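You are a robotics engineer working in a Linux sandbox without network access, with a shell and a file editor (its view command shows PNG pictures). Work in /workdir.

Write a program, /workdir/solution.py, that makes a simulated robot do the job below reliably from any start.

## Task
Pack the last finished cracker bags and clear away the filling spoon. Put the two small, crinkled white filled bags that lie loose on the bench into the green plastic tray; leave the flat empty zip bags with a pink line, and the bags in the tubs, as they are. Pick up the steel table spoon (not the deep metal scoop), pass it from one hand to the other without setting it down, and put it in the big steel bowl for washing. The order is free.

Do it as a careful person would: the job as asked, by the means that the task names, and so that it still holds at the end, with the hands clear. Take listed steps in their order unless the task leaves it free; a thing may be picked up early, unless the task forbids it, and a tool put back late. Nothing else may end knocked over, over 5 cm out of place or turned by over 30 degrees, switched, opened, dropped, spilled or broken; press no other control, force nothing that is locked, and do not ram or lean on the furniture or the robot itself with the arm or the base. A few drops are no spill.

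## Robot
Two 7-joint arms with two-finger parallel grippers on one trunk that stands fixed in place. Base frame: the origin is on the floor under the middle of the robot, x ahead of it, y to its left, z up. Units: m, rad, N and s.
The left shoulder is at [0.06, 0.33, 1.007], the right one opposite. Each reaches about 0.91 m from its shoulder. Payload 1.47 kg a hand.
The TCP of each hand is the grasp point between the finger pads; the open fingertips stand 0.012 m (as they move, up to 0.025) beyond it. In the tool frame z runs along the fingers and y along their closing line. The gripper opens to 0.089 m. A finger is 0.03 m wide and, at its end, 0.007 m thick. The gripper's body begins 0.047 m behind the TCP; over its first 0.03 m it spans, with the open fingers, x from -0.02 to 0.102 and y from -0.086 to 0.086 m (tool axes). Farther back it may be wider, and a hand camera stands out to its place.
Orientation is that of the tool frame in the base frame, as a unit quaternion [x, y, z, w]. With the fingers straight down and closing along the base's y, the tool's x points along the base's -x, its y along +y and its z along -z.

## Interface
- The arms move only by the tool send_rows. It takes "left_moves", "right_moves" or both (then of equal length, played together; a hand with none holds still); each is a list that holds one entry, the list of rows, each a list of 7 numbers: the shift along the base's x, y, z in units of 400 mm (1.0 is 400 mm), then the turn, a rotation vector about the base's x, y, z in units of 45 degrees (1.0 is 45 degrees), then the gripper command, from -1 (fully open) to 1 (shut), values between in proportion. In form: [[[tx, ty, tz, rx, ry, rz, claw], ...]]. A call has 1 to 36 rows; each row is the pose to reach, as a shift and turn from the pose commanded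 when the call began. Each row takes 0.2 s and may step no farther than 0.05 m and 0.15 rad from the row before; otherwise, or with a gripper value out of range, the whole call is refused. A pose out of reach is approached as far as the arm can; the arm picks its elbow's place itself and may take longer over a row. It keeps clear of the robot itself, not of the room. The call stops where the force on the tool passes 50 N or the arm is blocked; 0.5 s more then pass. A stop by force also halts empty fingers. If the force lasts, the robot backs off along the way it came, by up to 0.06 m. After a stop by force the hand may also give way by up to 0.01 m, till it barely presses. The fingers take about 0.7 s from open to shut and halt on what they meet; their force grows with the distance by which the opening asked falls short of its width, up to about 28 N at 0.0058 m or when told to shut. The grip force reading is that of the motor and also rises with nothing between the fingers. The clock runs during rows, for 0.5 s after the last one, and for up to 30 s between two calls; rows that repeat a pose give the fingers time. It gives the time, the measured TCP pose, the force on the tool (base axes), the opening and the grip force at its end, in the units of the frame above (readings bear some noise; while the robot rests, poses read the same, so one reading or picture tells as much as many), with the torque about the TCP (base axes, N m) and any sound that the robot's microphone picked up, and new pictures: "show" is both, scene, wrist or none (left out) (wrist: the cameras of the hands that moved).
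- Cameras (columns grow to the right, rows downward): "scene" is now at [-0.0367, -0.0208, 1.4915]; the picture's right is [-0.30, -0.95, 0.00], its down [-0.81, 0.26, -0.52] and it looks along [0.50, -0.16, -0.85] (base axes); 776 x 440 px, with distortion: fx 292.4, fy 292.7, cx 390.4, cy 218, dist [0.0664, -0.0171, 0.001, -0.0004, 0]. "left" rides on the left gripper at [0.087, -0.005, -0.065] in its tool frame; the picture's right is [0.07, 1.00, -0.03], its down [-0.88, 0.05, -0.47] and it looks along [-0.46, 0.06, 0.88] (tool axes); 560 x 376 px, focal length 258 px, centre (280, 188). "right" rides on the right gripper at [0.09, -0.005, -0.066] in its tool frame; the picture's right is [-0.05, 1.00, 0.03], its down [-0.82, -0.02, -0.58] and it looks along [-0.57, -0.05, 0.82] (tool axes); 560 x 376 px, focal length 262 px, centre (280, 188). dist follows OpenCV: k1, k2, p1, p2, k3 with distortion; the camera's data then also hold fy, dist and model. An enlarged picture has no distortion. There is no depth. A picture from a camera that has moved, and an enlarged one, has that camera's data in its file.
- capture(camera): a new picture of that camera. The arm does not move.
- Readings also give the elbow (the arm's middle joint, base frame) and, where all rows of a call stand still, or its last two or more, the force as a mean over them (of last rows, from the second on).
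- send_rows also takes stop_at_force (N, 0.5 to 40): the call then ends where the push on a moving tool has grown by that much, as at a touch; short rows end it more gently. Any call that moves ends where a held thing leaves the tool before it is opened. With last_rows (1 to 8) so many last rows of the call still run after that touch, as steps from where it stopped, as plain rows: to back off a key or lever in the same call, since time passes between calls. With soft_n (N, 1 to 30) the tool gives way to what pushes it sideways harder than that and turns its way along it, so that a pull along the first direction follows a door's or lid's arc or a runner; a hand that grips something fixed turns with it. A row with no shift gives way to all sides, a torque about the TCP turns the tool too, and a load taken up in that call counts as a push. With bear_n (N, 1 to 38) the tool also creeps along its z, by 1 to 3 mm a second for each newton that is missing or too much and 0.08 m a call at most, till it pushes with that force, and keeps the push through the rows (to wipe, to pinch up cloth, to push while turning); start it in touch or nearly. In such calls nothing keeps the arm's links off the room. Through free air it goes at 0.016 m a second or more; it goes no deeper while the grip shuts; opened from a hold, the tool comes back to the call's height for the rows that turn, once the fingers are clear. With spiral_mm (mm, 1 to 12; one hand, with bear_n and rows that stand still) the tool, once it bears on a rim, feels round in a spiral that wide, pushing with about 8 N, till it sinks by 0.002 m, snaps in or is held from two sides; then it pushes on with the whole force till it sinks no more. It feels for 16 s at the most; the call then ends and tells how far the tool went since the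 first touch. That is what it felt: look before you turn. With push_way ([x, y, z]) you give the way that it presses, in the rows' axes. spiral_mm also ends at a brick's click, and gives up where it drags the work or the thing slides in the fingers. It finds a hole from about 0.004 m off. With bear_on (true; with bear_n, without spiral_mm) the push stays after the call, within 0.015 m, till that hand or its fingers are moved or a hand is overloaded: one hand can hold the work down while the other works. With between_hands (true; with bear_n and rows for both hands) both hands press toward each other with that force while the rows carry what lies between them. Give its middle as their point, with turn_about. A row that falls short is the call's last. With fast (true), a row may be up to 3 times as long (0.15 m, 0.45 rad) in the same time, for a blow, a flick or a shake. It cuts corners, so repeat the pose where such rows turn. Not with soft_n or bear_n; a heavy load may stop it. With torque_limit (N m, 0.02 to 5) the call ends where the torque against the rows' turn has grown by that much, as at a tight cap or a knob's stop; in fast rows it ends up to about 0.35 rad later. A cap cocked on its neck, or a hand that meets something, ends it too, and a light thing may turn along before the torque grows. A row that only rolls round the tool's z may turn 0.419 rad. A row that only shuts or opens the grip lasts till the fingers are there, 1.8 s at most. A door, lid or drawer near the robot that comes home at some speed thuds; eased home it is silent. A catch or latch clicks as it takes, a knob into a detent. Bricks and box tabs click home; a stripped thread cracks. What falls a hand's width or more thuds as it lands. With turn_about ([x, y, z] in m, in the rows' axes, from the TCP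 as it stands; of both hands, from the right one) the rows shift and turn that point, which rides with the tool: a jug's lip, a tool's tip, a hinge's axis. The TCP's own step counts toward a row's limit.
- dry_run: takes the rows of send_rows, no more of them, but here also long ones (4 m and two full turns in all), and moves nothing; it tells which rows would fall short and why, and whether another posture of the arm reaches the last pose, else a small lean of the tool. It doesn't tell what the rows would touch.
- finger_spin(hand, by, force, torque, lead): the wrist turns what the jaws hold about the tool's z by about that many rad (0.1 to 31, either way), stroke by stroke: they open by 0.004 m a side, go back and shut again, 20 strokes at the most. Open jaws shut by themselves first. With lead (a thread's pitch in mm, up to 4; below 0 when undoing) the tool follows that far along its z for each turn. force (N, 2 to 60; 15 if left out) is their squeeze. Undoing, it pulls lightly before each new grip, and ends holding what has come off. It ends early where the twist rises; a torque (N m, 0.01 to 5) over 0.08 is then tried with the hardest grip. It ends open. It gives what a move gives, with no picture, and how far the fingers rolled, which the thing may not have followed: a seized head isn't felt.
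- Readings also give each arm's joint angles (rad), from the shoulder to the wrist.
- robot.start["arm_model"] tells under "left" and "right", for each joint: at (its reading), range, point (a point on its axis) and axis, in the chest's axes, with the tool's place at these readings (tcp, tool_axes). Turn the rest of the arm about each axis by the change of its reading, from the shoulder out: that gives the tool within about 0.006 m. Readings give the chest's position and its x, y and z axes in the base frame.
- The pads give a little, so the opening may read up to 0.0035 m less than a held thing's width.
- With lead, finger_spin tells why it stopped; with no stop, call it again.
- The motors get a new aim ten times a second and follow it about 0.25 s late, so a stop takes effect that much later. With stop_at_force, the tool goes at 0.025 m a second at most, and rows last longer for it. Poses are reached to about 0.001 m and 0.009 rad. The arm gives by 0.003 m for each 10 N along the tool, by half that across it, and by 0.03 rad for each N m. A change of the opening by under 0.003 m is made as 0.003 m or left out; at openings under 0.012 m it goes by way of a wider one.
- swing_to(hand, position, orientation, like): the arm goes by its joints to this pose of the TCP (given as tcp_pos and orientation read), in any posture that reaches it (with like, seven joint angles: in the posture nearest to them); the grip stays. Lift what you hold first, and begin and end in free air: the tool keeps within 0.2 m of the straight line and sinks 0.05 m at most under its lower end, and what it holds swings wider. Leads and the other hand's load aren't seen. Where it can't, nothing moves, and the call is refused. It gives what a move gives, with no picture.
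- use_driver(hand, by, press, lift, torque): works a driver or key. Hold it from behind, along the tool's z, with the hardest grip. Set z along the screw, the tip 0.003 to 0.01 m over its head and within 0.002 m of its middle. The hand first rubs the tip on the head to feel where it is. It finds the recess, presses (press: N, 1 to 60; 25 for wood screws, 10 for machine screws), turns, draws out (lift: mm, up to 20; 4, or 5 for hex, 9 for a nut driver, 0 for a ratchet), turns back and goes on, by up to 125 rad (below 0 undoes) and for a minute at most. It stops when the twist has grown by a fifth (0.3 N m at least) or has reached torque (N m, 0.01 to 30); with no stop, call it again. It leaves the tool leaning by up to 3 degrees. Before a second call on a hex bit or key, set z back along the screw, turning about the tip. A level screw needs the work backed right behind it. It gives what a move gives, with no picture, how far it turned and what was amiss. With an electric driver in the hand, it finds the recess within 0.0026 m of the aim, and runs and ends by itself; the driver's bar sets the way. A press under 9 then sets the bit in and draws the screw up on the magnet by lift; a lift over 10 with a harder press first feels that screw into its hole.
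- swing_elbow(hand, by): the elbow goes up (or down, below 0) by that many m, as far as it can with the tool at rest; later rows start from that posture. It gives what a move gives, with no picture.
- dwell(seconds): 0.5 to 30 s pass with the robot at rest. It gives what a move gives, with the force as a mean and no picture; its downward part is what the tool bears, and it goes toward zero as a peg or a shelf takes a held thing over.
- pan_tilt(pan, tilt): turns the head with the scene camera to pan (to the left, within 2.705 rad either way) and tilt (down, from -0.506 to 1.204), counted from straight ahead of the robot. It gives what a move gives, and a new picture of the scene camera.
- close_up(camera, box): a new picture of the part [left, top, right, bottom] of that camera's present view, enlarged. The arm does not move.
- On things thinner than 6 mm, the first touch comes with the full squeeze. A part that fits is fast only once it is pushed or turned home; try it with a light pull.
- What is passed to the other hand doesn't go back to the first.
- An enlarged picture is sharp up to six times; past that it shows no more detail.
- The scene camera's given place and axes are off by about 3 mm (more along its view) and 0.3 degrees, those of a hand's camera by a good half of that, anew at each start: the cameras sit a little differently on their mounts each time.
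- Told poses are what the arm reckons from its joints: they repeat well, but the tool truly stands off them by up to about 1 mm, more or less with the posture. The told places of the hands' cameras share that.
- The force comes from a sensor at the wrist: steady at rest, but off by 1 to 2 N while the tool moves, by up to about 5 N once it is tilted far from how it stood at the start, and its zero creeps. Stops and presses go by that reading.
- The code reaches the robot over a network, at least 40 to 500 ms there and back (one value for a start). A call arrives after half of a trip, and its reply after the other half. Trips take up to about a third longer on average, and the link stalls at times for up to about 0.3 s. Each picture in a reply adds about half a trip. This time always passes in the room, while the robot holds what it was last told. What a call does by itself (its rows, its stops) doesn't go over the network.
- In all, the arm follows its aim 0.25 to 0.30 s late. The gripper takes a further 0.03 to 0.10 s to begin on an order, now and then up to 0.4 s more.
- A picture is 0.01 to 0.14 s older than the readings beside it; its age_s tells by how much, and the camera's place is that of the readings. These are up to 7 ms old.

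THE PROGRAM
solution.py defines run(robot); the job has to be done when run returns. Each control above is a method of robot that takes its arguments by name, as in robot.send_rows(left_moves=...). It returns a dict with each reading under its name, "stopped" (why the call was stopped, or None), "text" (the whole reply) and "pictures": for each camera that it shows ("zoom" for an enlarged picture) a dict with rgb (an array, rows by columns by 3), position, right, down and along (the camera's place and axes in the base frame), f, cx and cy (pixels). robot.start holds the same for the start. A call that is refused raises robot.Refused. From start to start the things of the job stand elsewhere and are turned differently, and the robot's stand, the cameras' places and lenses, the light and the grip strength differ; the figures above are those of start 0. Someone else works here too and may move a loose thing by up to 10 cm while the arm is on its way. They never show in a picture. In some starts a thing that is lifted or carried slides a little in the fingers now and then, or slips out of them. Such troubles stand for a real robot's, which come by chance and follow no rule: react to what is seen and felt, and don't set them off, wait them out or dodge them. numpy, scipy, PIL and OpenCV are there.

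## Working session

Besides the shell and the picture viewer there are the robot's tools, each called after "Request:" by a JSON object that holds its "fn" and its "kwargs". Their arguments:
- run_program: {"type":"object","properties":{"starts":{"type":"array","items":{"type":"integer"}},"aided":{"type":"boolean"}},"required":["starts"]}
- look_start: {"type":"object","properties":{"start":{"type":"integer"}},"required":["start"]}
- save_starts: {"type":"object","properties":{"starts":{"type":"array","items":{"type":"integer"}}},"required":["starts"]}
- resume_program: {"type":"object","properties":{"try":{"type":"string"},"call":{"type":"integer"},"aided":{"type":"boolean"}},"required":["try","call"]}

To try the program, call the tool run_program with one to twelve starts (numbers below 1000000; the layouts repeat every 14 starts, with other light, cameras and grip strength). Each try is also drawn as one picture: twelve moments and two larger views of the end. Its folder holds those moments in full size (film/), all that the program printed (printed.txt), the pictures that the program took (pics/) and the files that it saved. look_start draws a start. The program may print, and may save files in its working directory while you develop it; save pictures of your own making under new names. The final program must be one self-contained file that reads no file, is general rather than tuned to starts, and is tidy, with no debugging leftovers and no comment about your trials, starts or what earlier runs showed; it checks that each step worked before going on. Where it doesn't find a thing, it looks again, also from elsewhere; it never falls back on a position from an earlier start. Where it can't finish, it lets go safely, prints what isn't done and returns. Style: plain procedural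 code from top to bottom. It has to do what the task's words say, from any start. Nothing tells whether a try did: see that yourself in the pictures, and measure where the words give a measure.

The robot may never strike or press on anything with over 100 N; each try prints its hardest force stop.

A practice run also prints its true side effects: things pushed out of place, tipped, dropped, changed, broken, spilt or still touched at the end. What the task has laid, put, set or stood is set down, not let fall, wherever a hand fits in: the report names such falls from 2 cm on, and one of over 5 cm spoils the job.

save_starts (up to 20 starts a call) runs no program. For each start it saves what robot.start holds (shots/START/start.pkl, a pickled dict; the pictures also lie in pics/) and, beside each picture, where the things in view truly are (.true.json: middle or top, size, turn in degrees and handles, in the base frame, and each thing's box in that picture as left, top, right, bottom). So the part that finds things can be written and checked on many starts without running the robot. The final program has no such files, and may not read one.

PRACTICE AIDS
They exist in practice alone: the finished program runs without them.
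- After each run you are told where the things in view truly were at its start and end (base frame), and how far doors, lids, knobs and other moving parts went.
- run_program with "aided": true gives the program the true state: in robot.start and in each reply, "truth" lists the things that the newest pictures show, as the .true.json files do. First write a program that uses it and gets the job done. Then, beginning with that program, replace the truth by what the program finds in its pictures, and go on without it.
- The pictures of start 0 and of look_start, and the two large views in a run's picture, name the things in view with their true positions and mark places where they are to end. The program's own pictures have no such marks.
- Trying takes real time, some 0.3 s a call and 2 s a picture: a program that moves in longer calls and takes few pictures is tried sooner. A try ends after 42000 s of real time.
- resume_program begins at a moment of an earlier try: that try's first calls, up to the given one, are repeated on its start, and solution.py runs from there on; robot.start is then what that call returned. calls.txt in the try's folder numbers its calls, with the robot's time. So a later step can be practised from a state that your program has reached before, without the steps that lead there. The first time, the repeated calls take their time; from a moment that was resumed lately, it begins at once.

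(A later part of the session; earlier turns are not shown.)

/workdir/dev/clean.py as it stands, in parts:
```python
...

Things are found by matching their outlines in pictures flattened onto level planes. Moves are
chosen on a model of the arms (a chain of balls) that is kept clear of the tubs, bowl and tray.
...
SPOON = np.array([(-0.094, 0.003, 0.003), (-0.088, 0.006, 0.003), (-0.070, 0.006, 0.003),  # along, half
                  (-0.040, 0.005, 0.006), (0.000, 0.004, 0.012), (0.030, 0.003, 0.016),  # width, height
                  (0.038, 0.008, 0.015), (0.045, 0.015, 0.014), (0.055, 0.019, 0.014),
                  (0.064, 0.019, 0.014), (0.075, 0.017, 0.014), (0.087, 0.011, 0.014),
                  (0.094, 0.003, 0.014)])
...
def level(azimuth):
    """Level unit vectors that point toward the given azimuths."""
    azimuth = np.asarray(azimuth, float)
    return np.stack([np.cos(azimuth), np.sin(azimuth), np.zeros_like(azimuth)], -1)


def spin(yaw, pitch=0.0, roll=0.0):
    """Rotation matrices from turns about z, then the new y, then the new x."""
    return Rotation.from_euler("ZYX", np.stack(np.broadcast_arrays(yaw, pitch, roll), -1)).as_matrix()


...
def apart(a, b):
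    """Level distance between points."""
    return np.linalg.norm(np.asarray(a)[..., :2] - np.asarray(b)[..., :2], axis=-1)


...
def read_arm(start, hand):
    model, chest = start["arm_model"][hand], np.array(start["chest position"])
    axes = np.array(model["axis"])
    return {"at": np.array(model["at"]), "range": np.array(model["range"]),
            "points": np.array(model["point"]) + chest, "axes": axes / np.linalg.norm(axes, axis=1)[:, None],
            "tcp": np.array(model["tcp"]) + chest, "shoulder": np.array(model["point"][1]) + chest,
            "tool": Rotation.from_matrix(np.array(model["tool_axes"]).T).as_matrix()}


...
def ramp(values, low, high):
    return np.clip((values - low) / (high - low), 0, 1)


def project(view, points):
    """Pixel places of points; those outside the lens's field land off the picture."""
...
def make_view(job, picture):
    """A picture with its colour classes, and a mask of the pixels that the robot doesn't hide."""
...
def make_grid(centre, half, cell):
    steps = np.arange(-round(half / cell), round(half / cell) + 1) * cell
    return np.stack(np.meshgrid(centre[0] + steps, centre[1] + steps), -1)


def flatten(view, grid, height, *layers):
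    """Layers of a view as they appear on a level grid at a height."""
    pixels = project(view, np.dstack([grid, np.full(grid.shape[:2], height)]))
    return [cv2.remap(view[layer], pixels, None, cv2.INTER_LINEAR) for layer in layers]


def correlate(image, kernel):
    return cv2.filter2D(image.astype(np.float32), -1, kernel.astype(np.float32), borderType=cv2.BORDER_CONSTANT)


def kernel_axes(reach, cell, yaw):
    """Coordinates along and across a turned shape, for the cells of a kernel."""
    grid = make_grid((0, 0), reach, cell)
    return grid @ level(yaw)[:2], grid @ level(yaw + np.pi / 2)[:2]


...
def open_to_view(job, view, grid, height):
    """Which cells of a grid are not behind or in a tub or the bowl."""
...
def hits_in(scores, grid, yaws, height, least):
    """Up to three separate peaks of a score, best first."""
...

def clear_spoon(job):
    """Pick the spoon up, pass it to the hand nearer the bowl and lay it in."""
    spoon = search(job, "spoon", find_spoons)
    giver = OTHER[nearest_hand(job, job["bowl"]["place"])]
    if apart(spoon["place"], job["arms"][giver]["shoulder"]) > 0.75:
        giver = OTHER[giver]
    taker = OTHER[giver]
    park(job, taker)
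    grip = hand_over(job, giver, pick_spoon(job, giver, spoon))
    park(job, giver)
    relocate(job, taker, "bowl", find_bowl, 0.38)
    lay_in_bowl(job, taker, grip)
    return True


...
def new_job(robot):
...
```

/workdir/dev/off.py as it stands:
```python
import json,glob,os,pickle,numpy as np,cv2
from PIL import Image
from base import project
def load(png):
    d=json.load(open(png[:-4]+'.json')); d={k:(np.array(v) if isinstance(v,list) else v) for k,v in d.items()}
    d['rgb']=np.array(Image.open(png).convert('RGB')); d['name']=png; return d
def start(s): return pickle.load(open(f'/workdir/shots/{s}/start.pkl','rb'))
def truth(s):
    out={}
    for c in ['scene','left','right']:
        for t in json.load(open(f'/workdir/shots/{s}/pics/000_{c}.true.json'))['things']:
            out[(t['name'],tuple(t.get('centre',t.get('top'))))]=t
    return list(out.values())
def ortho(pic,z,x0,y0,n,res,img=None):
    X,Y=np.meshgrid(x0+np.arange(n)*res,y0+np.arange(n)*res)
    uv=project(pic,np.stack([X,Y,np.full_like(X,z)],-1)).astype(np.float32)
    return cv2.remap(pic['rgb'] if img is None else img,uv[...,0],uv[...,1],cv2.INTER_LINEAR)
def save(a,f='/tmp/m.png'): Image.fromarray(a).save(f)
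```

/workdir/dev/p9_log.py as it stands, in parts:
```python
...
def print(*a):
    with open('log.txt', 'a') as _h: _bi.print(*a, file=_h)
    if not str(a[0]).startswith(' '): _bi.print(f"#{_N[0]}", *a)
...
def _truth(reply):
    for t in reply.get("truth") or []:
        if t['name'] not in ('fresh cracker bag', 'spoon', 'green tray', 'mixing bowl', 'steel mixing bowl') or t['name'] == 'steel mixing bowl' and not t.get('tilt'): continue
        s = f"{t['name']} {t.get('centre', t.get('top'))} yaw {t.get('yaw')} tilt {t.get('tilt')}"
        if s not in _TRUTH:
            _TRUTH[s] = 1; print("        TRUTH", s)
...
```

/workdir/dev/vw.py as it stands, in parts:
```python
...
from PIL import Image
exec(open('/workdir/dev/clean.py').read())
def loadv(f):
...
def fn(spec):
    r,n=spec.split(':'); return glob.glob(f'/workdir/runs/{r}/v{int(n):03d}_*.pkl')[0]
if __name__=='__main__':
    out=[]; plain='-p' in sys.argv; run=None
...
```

View /tmp/m.png

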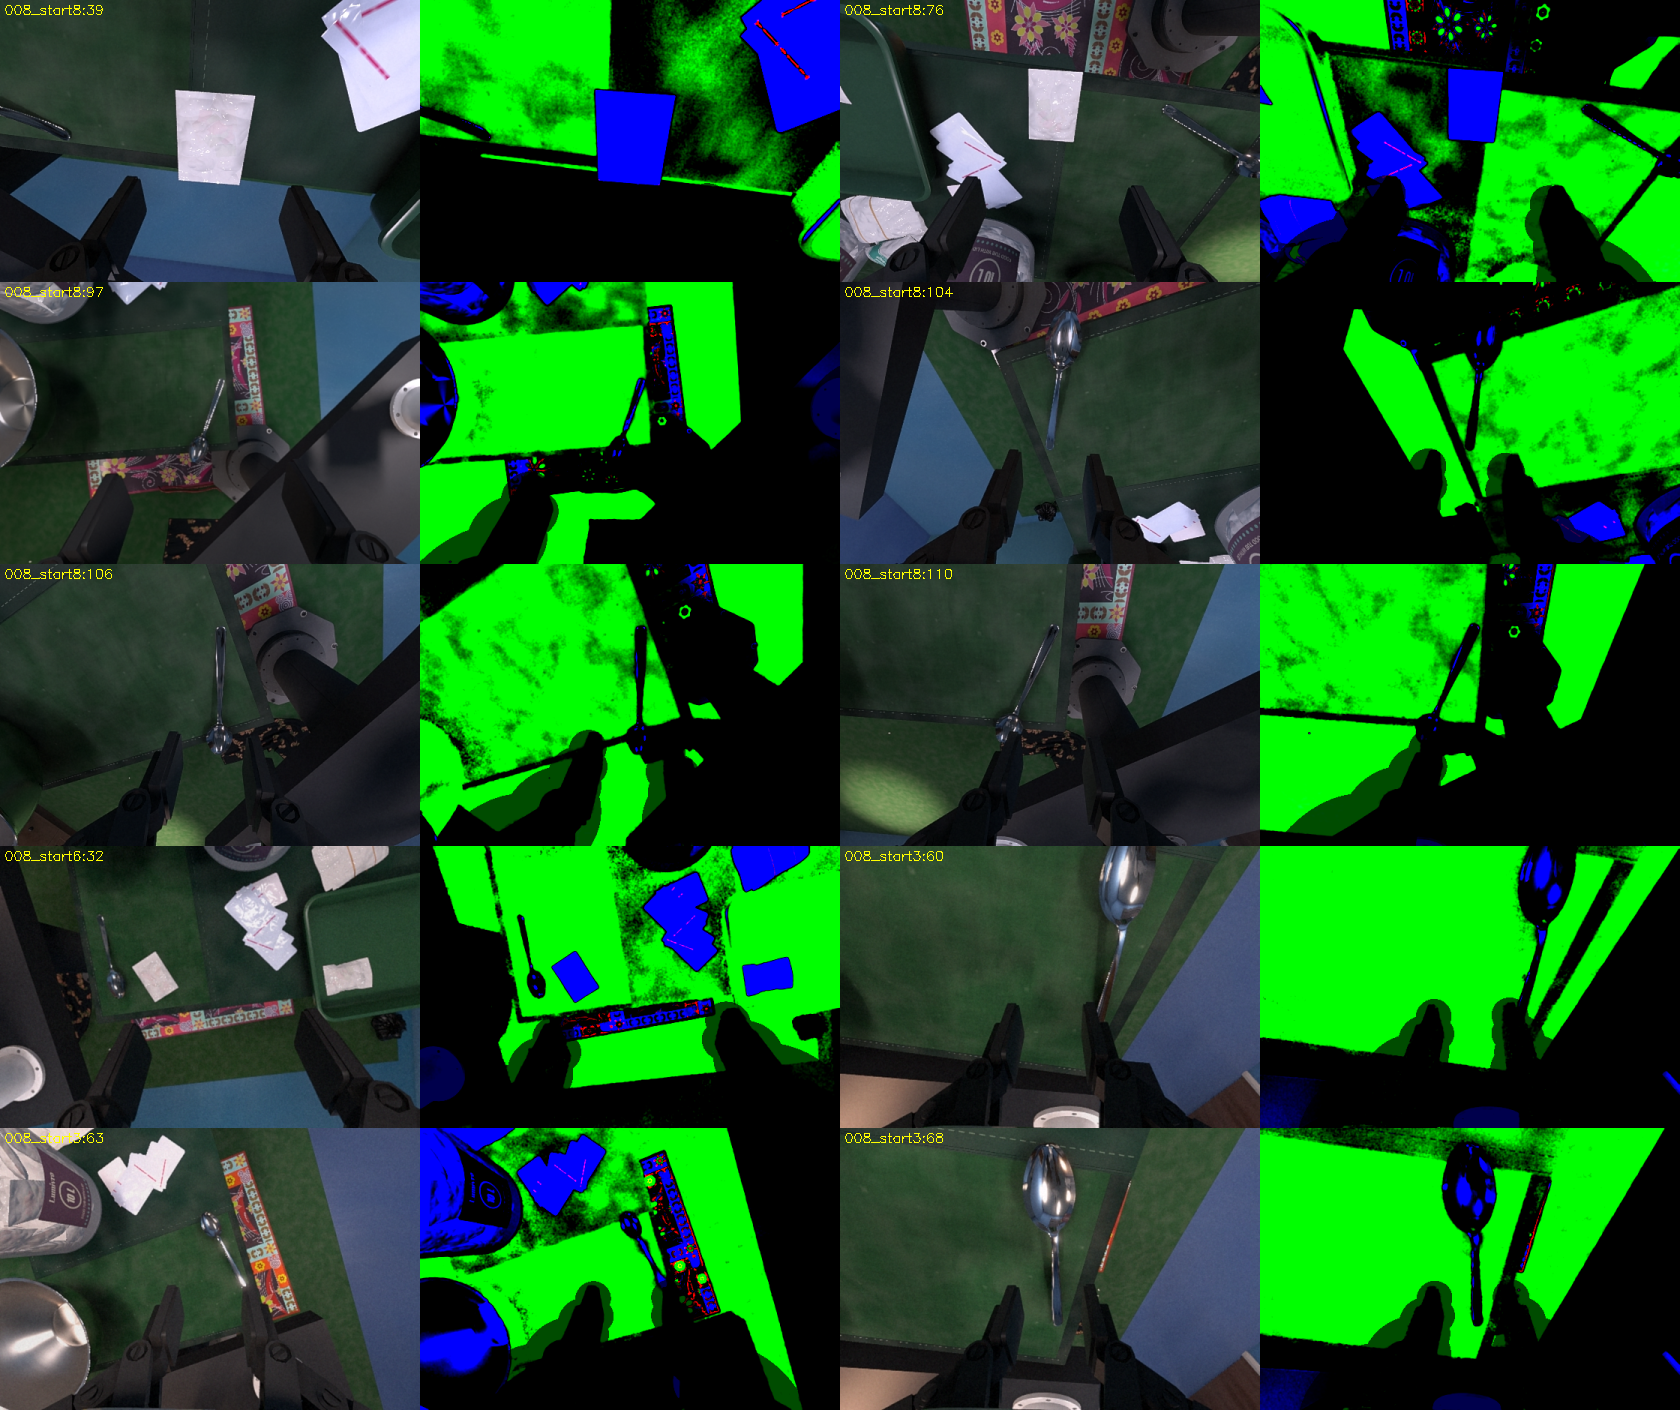

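```bash
cd /workdir/dev; cat > data.py <<'EOF'
import sys,glob,pickle,os,json,numpy as np,cv2
from PIL import Image
import off
exec(open('/workdir/dev/clean.py').read())
class _R: pass
def start_views(s):
    st=off.start(s); T=off.truth(s); r=_R(); r.start=st; job=new_job(r)
    T=T+[t for t in off.truth(s%14) if not any(u['name']==t['name'] and u.get('centre')==t.get('centre') for u in T)]
    tray=[t for t in T if t['name']=='green tray' and 'top' in t][0]; b=tray['top'][2]-0.004; job['bench']=b
    bowl=([t['top'] for t in T if t['name']=='mixing bowl']+[{10:[0.441,0.982,0],13:[0.795,0.297,0]}.get(s%14)])[0]
    yaw=np.radians((tray['yaw']+90)%180-90); tr=np.array(tray['top'][:2]+[b]); F=spin(yaw)
    job['bowl']={'place':np.array(bowl[:2]+[b]),'held by':None}; job['tray']={'place':tr,'yaw':yaw,'size':np.array([0.34,0.241])}
    job['tubs']=[{'place':tr+F@[-0.235,0.305,0],'radius':0.135,'rim':0.245},{'place':tr+F@[0.11,0.315,0],'radius':0.147,'rim':0.265}]
    for c,p in st['pictures'].items(): yield dict(name=f's{s}:{c}',job=job,picture=p,truth=T,who=['start'],cam=c)
def run_views(pattern):
    for r in sorted(glob.glob('/workdir/runs/'+pattern)):
        s=int(r.split('start')[-1]); known={t['name']:t for t in off.truth(s%14) if t['name']=='spoon'}
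        bags=[t for t in off.truth(s%14) if t['name']=='fresh cracker bag']
        for f in sorted(glob.glob(r+'/v*.pkl')):
            d=pickle.load(open(f,'rb')); T=list(d['job']['now'].get('truth') or [])
            for t in T:
                if t['name']=='spoon': known['spoon']=t
            d.update(name=os.path.basename(r)+':'+os.path.basename(f)[1:4],truth=[t for t in T if t['name']!='spoon']+list(known.values()),bags0=bags); yield d
def centre_of(d):
    p=d['picture']; z=d['job']['bench']; return p['position']+p['along']*(z-p['position'][2])/p['along'][2]
def patch(view,hit,z,L=0.12,W=0.06,res=0.001):
    a,b=np.meshgrid(np.arange(-L,L,res),np.arange(-W,W,res))
    P=np.append(hit['place'][:2],z)+a[...,None]*level(hit['yaw'])+b[...,None]*level(hit['yaw']+np.pi/2)
    return cv2.remap(view['rgb'],project(view,P),None,cv2.INTER_LINEAR)
def sheet(items,cols=7,f='/tmp/m.png'):
    ims=[]
    for im,*txt in items:
        im=im.copy()
        for i,t in enumerate(txt): cv2.putText(im,t,(2,10+i*(im.shape[0]-14)),0,0.35,(255,255,0))
        ims.append(im)
    while len(ims)%cols: ims.append(ims[0]*0)
    Image.fromarray(np.vstack([np.hstack(ims[i:i+cols]) for i in range(0,len(ims),cols)])).save(f)
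EOF
cat > new1.py <<'EOF'
def edge_field(views, grid, height, contrast):
    """The edges of some views on a level grid, as complex numbers of twice their angle, and how often each cell is seen."""
    edges = weight = 0
    for view in views:
        tone, seen = flatten(view, grid, height, "tone", "seen")
        seen = cv2.erode((seen > 0.99).astype(np.float32), np.ones((5, 5)))
        tone = cv2.GaussianBlur(tone, (0, 0), 0.8)
        doubled = (((cv2.Sobel(tone, -1, 1, 0) + 1j * cv2.Sobel(tone, -1, 0, 1)) / 8) ** 2).mean(2)
        edges, weight = edges + seen * doubled / (np.abs(doubled) + contrast ** 2), weight + seen
    return edges, weight

def outline_match(edges, distance, cell, part=1.0):
    band = np.maximum(1 - np.abs(distance) / (1.2 * cell), 0) * part
    band /= band.sum()
    down, right = np.gradient(distance)
    normal = np.exp(2j * np.arctan2(down, right))
    return correlate(edges.real, band * normal.real) + correlate(edges.imag, band * normal.imag)

def mean_under(layer, kernel):
    return correlate(layer, kernel / kernel.sum())

def spoon_feats(job, view, centre, half, cell, yaws):
    grid, height = make_grid(centre, half, cell), job["bench"] + 0.013
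    edges, seen = edge_field([view], grid, height, 0.04)
    free = open_to_view(job, view, grid, height); edges = edges * free; seen = seen * free
    tone, = flatten(view, grid, height, "tone")
    green = np.clip(tone[..., 1] - (tone[..., 0] + tone[..., 2]) / 2, -0.1, 0.25); sat = np.ptp(tone, axis=2)
    F = []
    for yaw in yaws:
        along, across = kernel_axes(0.108, cell, yaw)
        head = (np.hypot((along - 0.064) / 0.030, across / 0.0195) - 1) * 0.023
        handle = np.abs(across) - np.interp(along, SPOON[:, 0], SPOON[:, 1])
        stem = np.abs(along + 0.03) < 0.058
        beside = stem * (np.abs(handle - 0.010) < 0.004)
        f = [outline_match(edges, head, cell, across > 0), outline_match(edges, head, cell, across < 0),
             outline_match(edges, handle, cell, stem * (across > 0)), outline_match(edges, handle, cell, stem * (across < 0)),
             mean_under(np.abs(edges), 1.0 * (head < -0.004)), mean_under(np.abs(edges), 1.0 * beside)]
        if cell < 0.002:
            f += [mean_under(green, 1.0 * beside) - mean_under(green, 1.0 * (head < -0.002)), mean_under(green, 1.0 * beside) - mean_under(green, 1.0 * stem * (handle < 0)), mean_under(sat, 1.0 * (head < -0.002)), mean_under(seen, 1.0 * (head < 0.002)), mean_under(seen, 1.0 * beside)]
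        F.append(f)
    F = np.array(F)
    P = np.maximum(F, 0)
    return grid, F, (P[:, 0] * P[:, 1] * P[:, 2] * P[:, 3]) ** 0.25

def cands(job, view, centre, half):
    yaws = np.radians(np.arange(0, 360, 5)); grid, F, S = spoon_feats(job, view, centre, half, 0.0035, yaws); out = []
    for rough in hits_in(S, grid, yaws, job['bench'], 0.1):
        y = rough['yaw'] + np.radians(np.arange(-4, 4.1, 1)); g, F2, S2 = spoon_feats(job, view, rough['place'], 0.12, 0.0015, y)
        k, i, j = np.unravel_index(S2.argmax(), S2.shape)
        out.append({'place': np.append(g[i, j], job['bench']), 'yaw': y[k], 'score': float(S2.max()), 'rough': rough['score'], 'F': F2[k, :, i, j]})
    return out
EOF
cat > ev1.py <<'EOF'
from data import *
import time,itertools
from multiprocessing import Pool
cv2.setNumThreads(1)
exec(open('new1.py').read())
def one(d):
    job=d['job']; v=make_view(job,d['picture']); sp=[t for t in d['truth'] if t['name']=='spoon'][0]
    c=np.array(sp['centre']); ends=c+np.outer([-0.08,0,0.08],level(np.radians(sp['yaw'])))
    vis=cv2.remap(v['seen'],project(v,ends[None]),None,cv2.INTER_LINEAR).min()>0.5 and open_to_view(job,v,ends[None,:,:2],c[2]).all()
    hs=cands(job,v,c,0.21 if 'aim' in d['who'] else 0.36)
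    for h in hs:
        h['ok']=apart(h['place'],c)<0.02 and np.cos(h['yaw']-np.radians(sp['yaw']))>0.98; h['im']=patch(v,h,job['bench']+0.013); h['name']=d['name']; h['kind']='aim' if 'aim' in d['who'] else 'scene' if d['cam']=='scene' else 'over'
    return d['name'],vis,hs
if __name__=='__main__':
    D=[d for d in run_views('00[78]*') if 'clear_spoon' in d['who'] and ('search' in d['who'] or 'aim' in d['who'])]+[d for s in list(range(0,28)) for d in start_views(s) if d['cam']!='scene' or s<8]
    t=time.time(); R=Pool(2).map(one,D,4); print(len(R),time.time()-t); pickle.dump(R,open('/tmp/R.pkl','wb'))
    print('missed',[n for n,vis,hs in R if vis and not any(h['ok'] for h in hs)])
    H=[h for _,_,hs in R for h in hs]; T=sorted([h for h in H if h['ok']],key=lambda h:h['score']); F=sorted([h for h in H if not h['ok']],key=lambda h:-h['score'])
    for name,L in (('true',T),('false',F)):
        print(name,len(L)); print(np.round(np.percentile([[h['score'],h['rough'],*h['F']] for h in L],[0,5,25,50,75,95,100],axis=0),2))
    sheet([(h['im'],h['name'],f"{h['score']:.2f} {h['rough']:.2f}") for h in T[:21]+F[:28]])
EOF
OMP_NUM_THREADS=1 OPENBLAS_NUM_THREADS=1 python -c "
import numpy as np; np.set_printoptions(linewidth=200,suppress=True)
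import runpy; runpy.run_path('ev1.py',run_name='__main__')"
```

```text
100 137.36856651306152
missed ['s0:scene', 's0:right', 's4:scene', 's6:right', 's16:right', 's20:right', 's22:right', 's27:right']
true 79
[[ 0.3   0.31  0.17  0.19  0.27  0.28  0.22  0.13  0.15 -0.03  0.09  0.33  0.61]
 [ 0.44  0.44  0.32  0.3   0.53  0.48  0.67  0.16  0.18  0.1   0.1   0.89  0.81]
 [ 0.55  0.55  0.43  0.41  0.65  0.66  0.78  0.2   0.21  0.17  0.13  1.    1.  ]
 [ 0.6   0.6   0.47  0.49  0.75  0.77  0.81  0.25  0.23  0.2   0.16  1.    1.  ]
 [ 0.63  0.65  0.57  0.55  0.8   0.8   0.83  0.3   0.25  0.21  0.19  1.    1.  ]
 [ 0.68  0.72  0.68  0.66  0.87  0.86  0.86  0.38  0.27  0.23  0.23  1.    1.  ]
 [ 0.7   0.73  0.73  0.72  0.92  0.92  0.88  0.45  0.29  0.25  0.29  1.    1.  ]]
false 221
[[ 0.19  0.21  0.06  0.08  0.06  0.08  0.03  0.05 -0.19 -0.17  0.02  0.67  0.31]
 [ 0.23  0.3   0.17  0.16  0.2   0.2   0.1   0.09 -0.14 -0.06  0.06  0.96  0.67]
 [ 0.31  0.42  0.3   0.26  0.32  0.29  0.21  0.22 -0.04 -0.    0.16  1.    1.  ]
 [ 0.38  0.51  0.39  0.35  0.43  0.4   0.49  0.36  0.04  0.02  0.22  1.    1.  ]
 [ 0.44  0.55  0.48  0.46  0.52  0.49  0.66  0.46  0.1   0.04  0.35  1.    1.  ]
 [ 0.53  0.61  0.61  0.55  0.72  0.68  0.8   0.64  0.18  0.11  0.89  1.    1.  ]
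 [ 0.59  0.67  0.73  0.7   0.82  0.9   0.82  0.78  0.28  0.21  1.62  1.    1.  ]]
```

View /tmp/m.png

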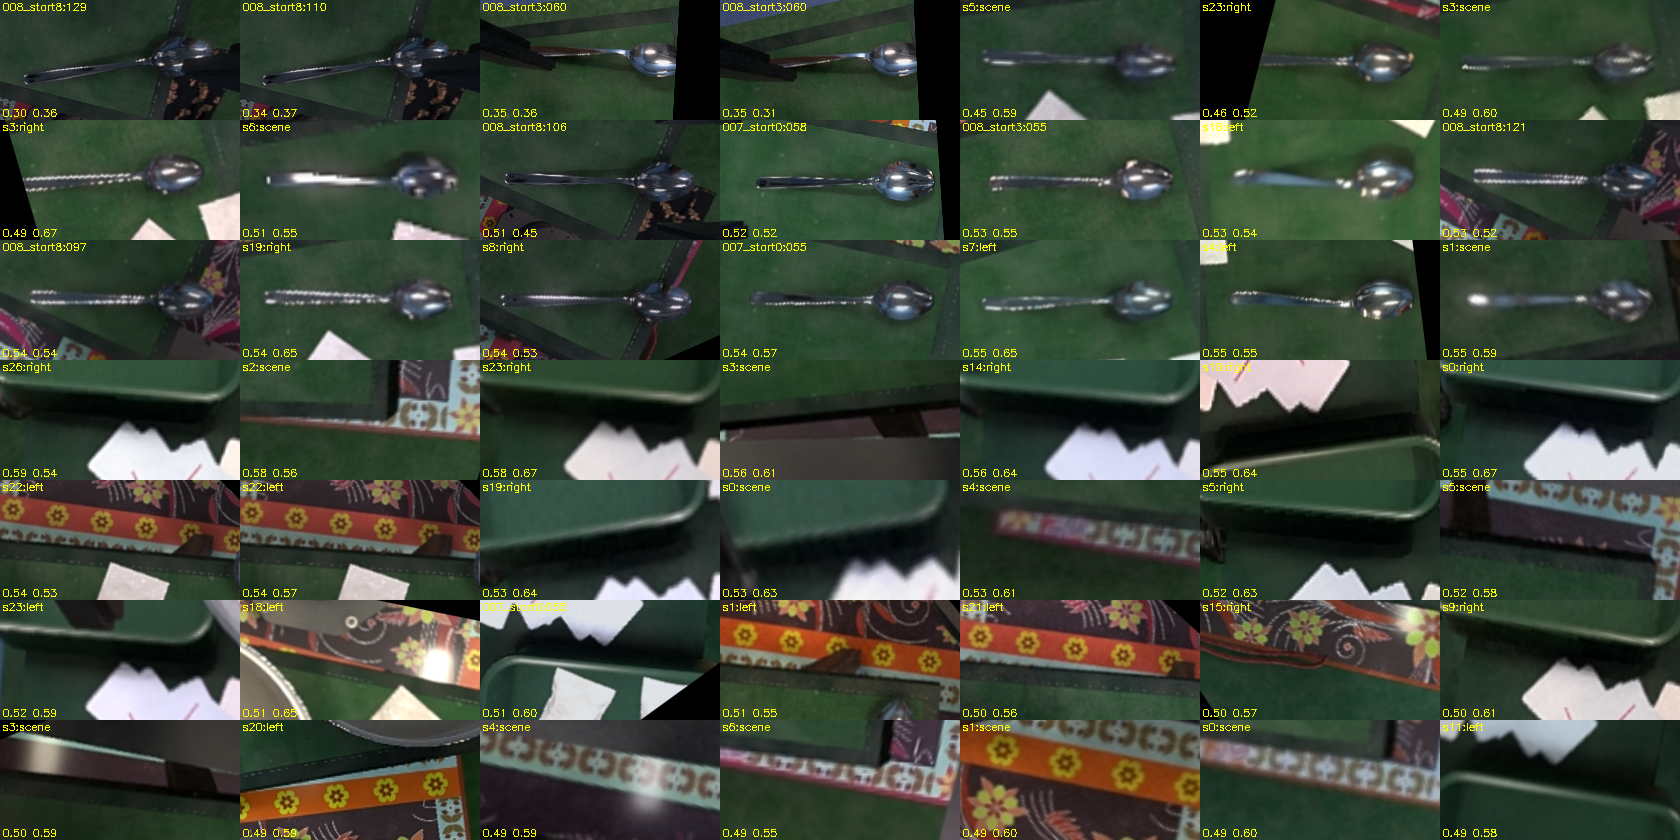

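```bash
cd /workdir/dev; cat > edit.py <<'EOF'
def sub(fn,a,b):
    s=open(fn).read(); assert a in s,(fn,a); open(fn,'w').write(s.replace(a,b))
def between(fn,a,b,new):
    s=open(fn).read(); i=s.index(a); j=s.index(b,i) if b else len(s); open(fn,'w').write(s[:i]+new+s[j:])
EOF
python - <<'EOF'
from edit import *
between('new1.py','def spoon_feats','def cands','''def spoon_feats(job, view, centre, half, cell, yaws):
    grid, height = make_grid(centre, half, cell), job["bench"] + 0.013
    edges, seen = edge_field([view], grid, height, 0.04)
    free = open_to_view(job, view, grid, height); edges = edges * free; seen = seen * free
    tone, = flatten(view, grid, height, "tone")
    green = np.clip(tone[..., 1] - (tone[..., 0] + tone[..., 2]) / 2, -0.05, 0.25); sat = np.ptp(tone, axis=2)
    F = []
    for yaw in yaws:
        along, across = kernel_axes(0.1, cell, yaw)
        head = (np.hypot((along - 0.064) / 0.030, across / 0.0195) - 1) * 0.023
        handle = np.abs(across) - np.interp(along, SPOON[:, 0], SPOON[:, 1])
        stem = np.abs(along + 0.03) < 0.058
        beside = stem * (np.abs(handle - 0.008) < 0.004)
        inner = 1.0 * (head < -0.003)
        ground = np.minimum(mean_under(green, 1.0 * beside * (across > 0)), mean_under(green, 1.0 * beside * (across < 0)))
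        F.append([outline_match(edges, head, cell), outline_match(edges, handle, cell, stem), mean_under(np.abs(edges), inner),
             ground - mean_under(green, inner), ground - mean_under(green, 1.0 * stem * (handle < 0)), mean_under(sat, inner), mean_under(np.abs(edges), 1.0 * beside)])
    F = np.array(F)
    P = np.maximum(F, 0)
    return grid, F, np.sqrt(P[:, 0] * P[:, 1]) * ramp(F[:, 2], 0.2, 0.7) * ramp(F[:, 3], 0.0, 0.12) * ramp(F[:, 4], 0.0, 0.12) * ramp(F[:, 5], 0.5, 0.3)

''')
sub('new1.py',"job['bench'], 0.1)","job['bench'], 0.08)")
sub('ev1.py',"cv2.setNumThreads(1)","cv2.setNumThreads(1); np.set_printoptions(linewidth=200,suppress=True)")
EOF
export OMP_NUM_THREADS=1 OPENBLAS_NUM_THREADS=1; python ev1.py
```

```text
100 106.55192470550537
missed []
true 99
[[0.13 0.08 0.12 0.34 0.44 0.12 0.09 0.07 0.14]
 [0.26 0.15 0.22 0.53 0.61 0.16 0.12 0.09 0.19]
 [0.53 0.52 0.41 0.67 0.77 0.19 0.16 0.13 0.26]
 [0.58 0.57 0.48 0.73 0.8  0.22 0.19 0.16 0.32]
 [0.62 0.64 0.53 0.79 0.83 0.24 0.2  0.2  0.37]
 [0.68 0.72 0.58 0.83 0.85 0.26 0.23 0.23 0.45]
 [0.71 0.74 0.68 0.89 0.87 0.28 0.25 0.29 0.52]]
false 123
[[0.02 0.08 0.05 0.05 0.32 0.04 0.01 0.03 0.14]
 [0.04 0.09 0.09 0.2  0.39 0.06 0.04 0.09 0.2 ]
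 [0.07 0.12 0.13 0.29 0.52 0.09 0.06 0.16 0.29]
 [0.11 0.16 0.19 0.35 0.6  0.12 0.09 0.21 0.39]
 [0.15 0.22 0.27 0.43 0.66 0.17 0.12 0.26 0.52]
 [0.3  0.31 0.4  0.58 0.76 0.25 0.15 0.33 0.67]
 [0.58 0.5  0.46 0.81 0.8  0.27 0.18 0.36 0.76]]
```

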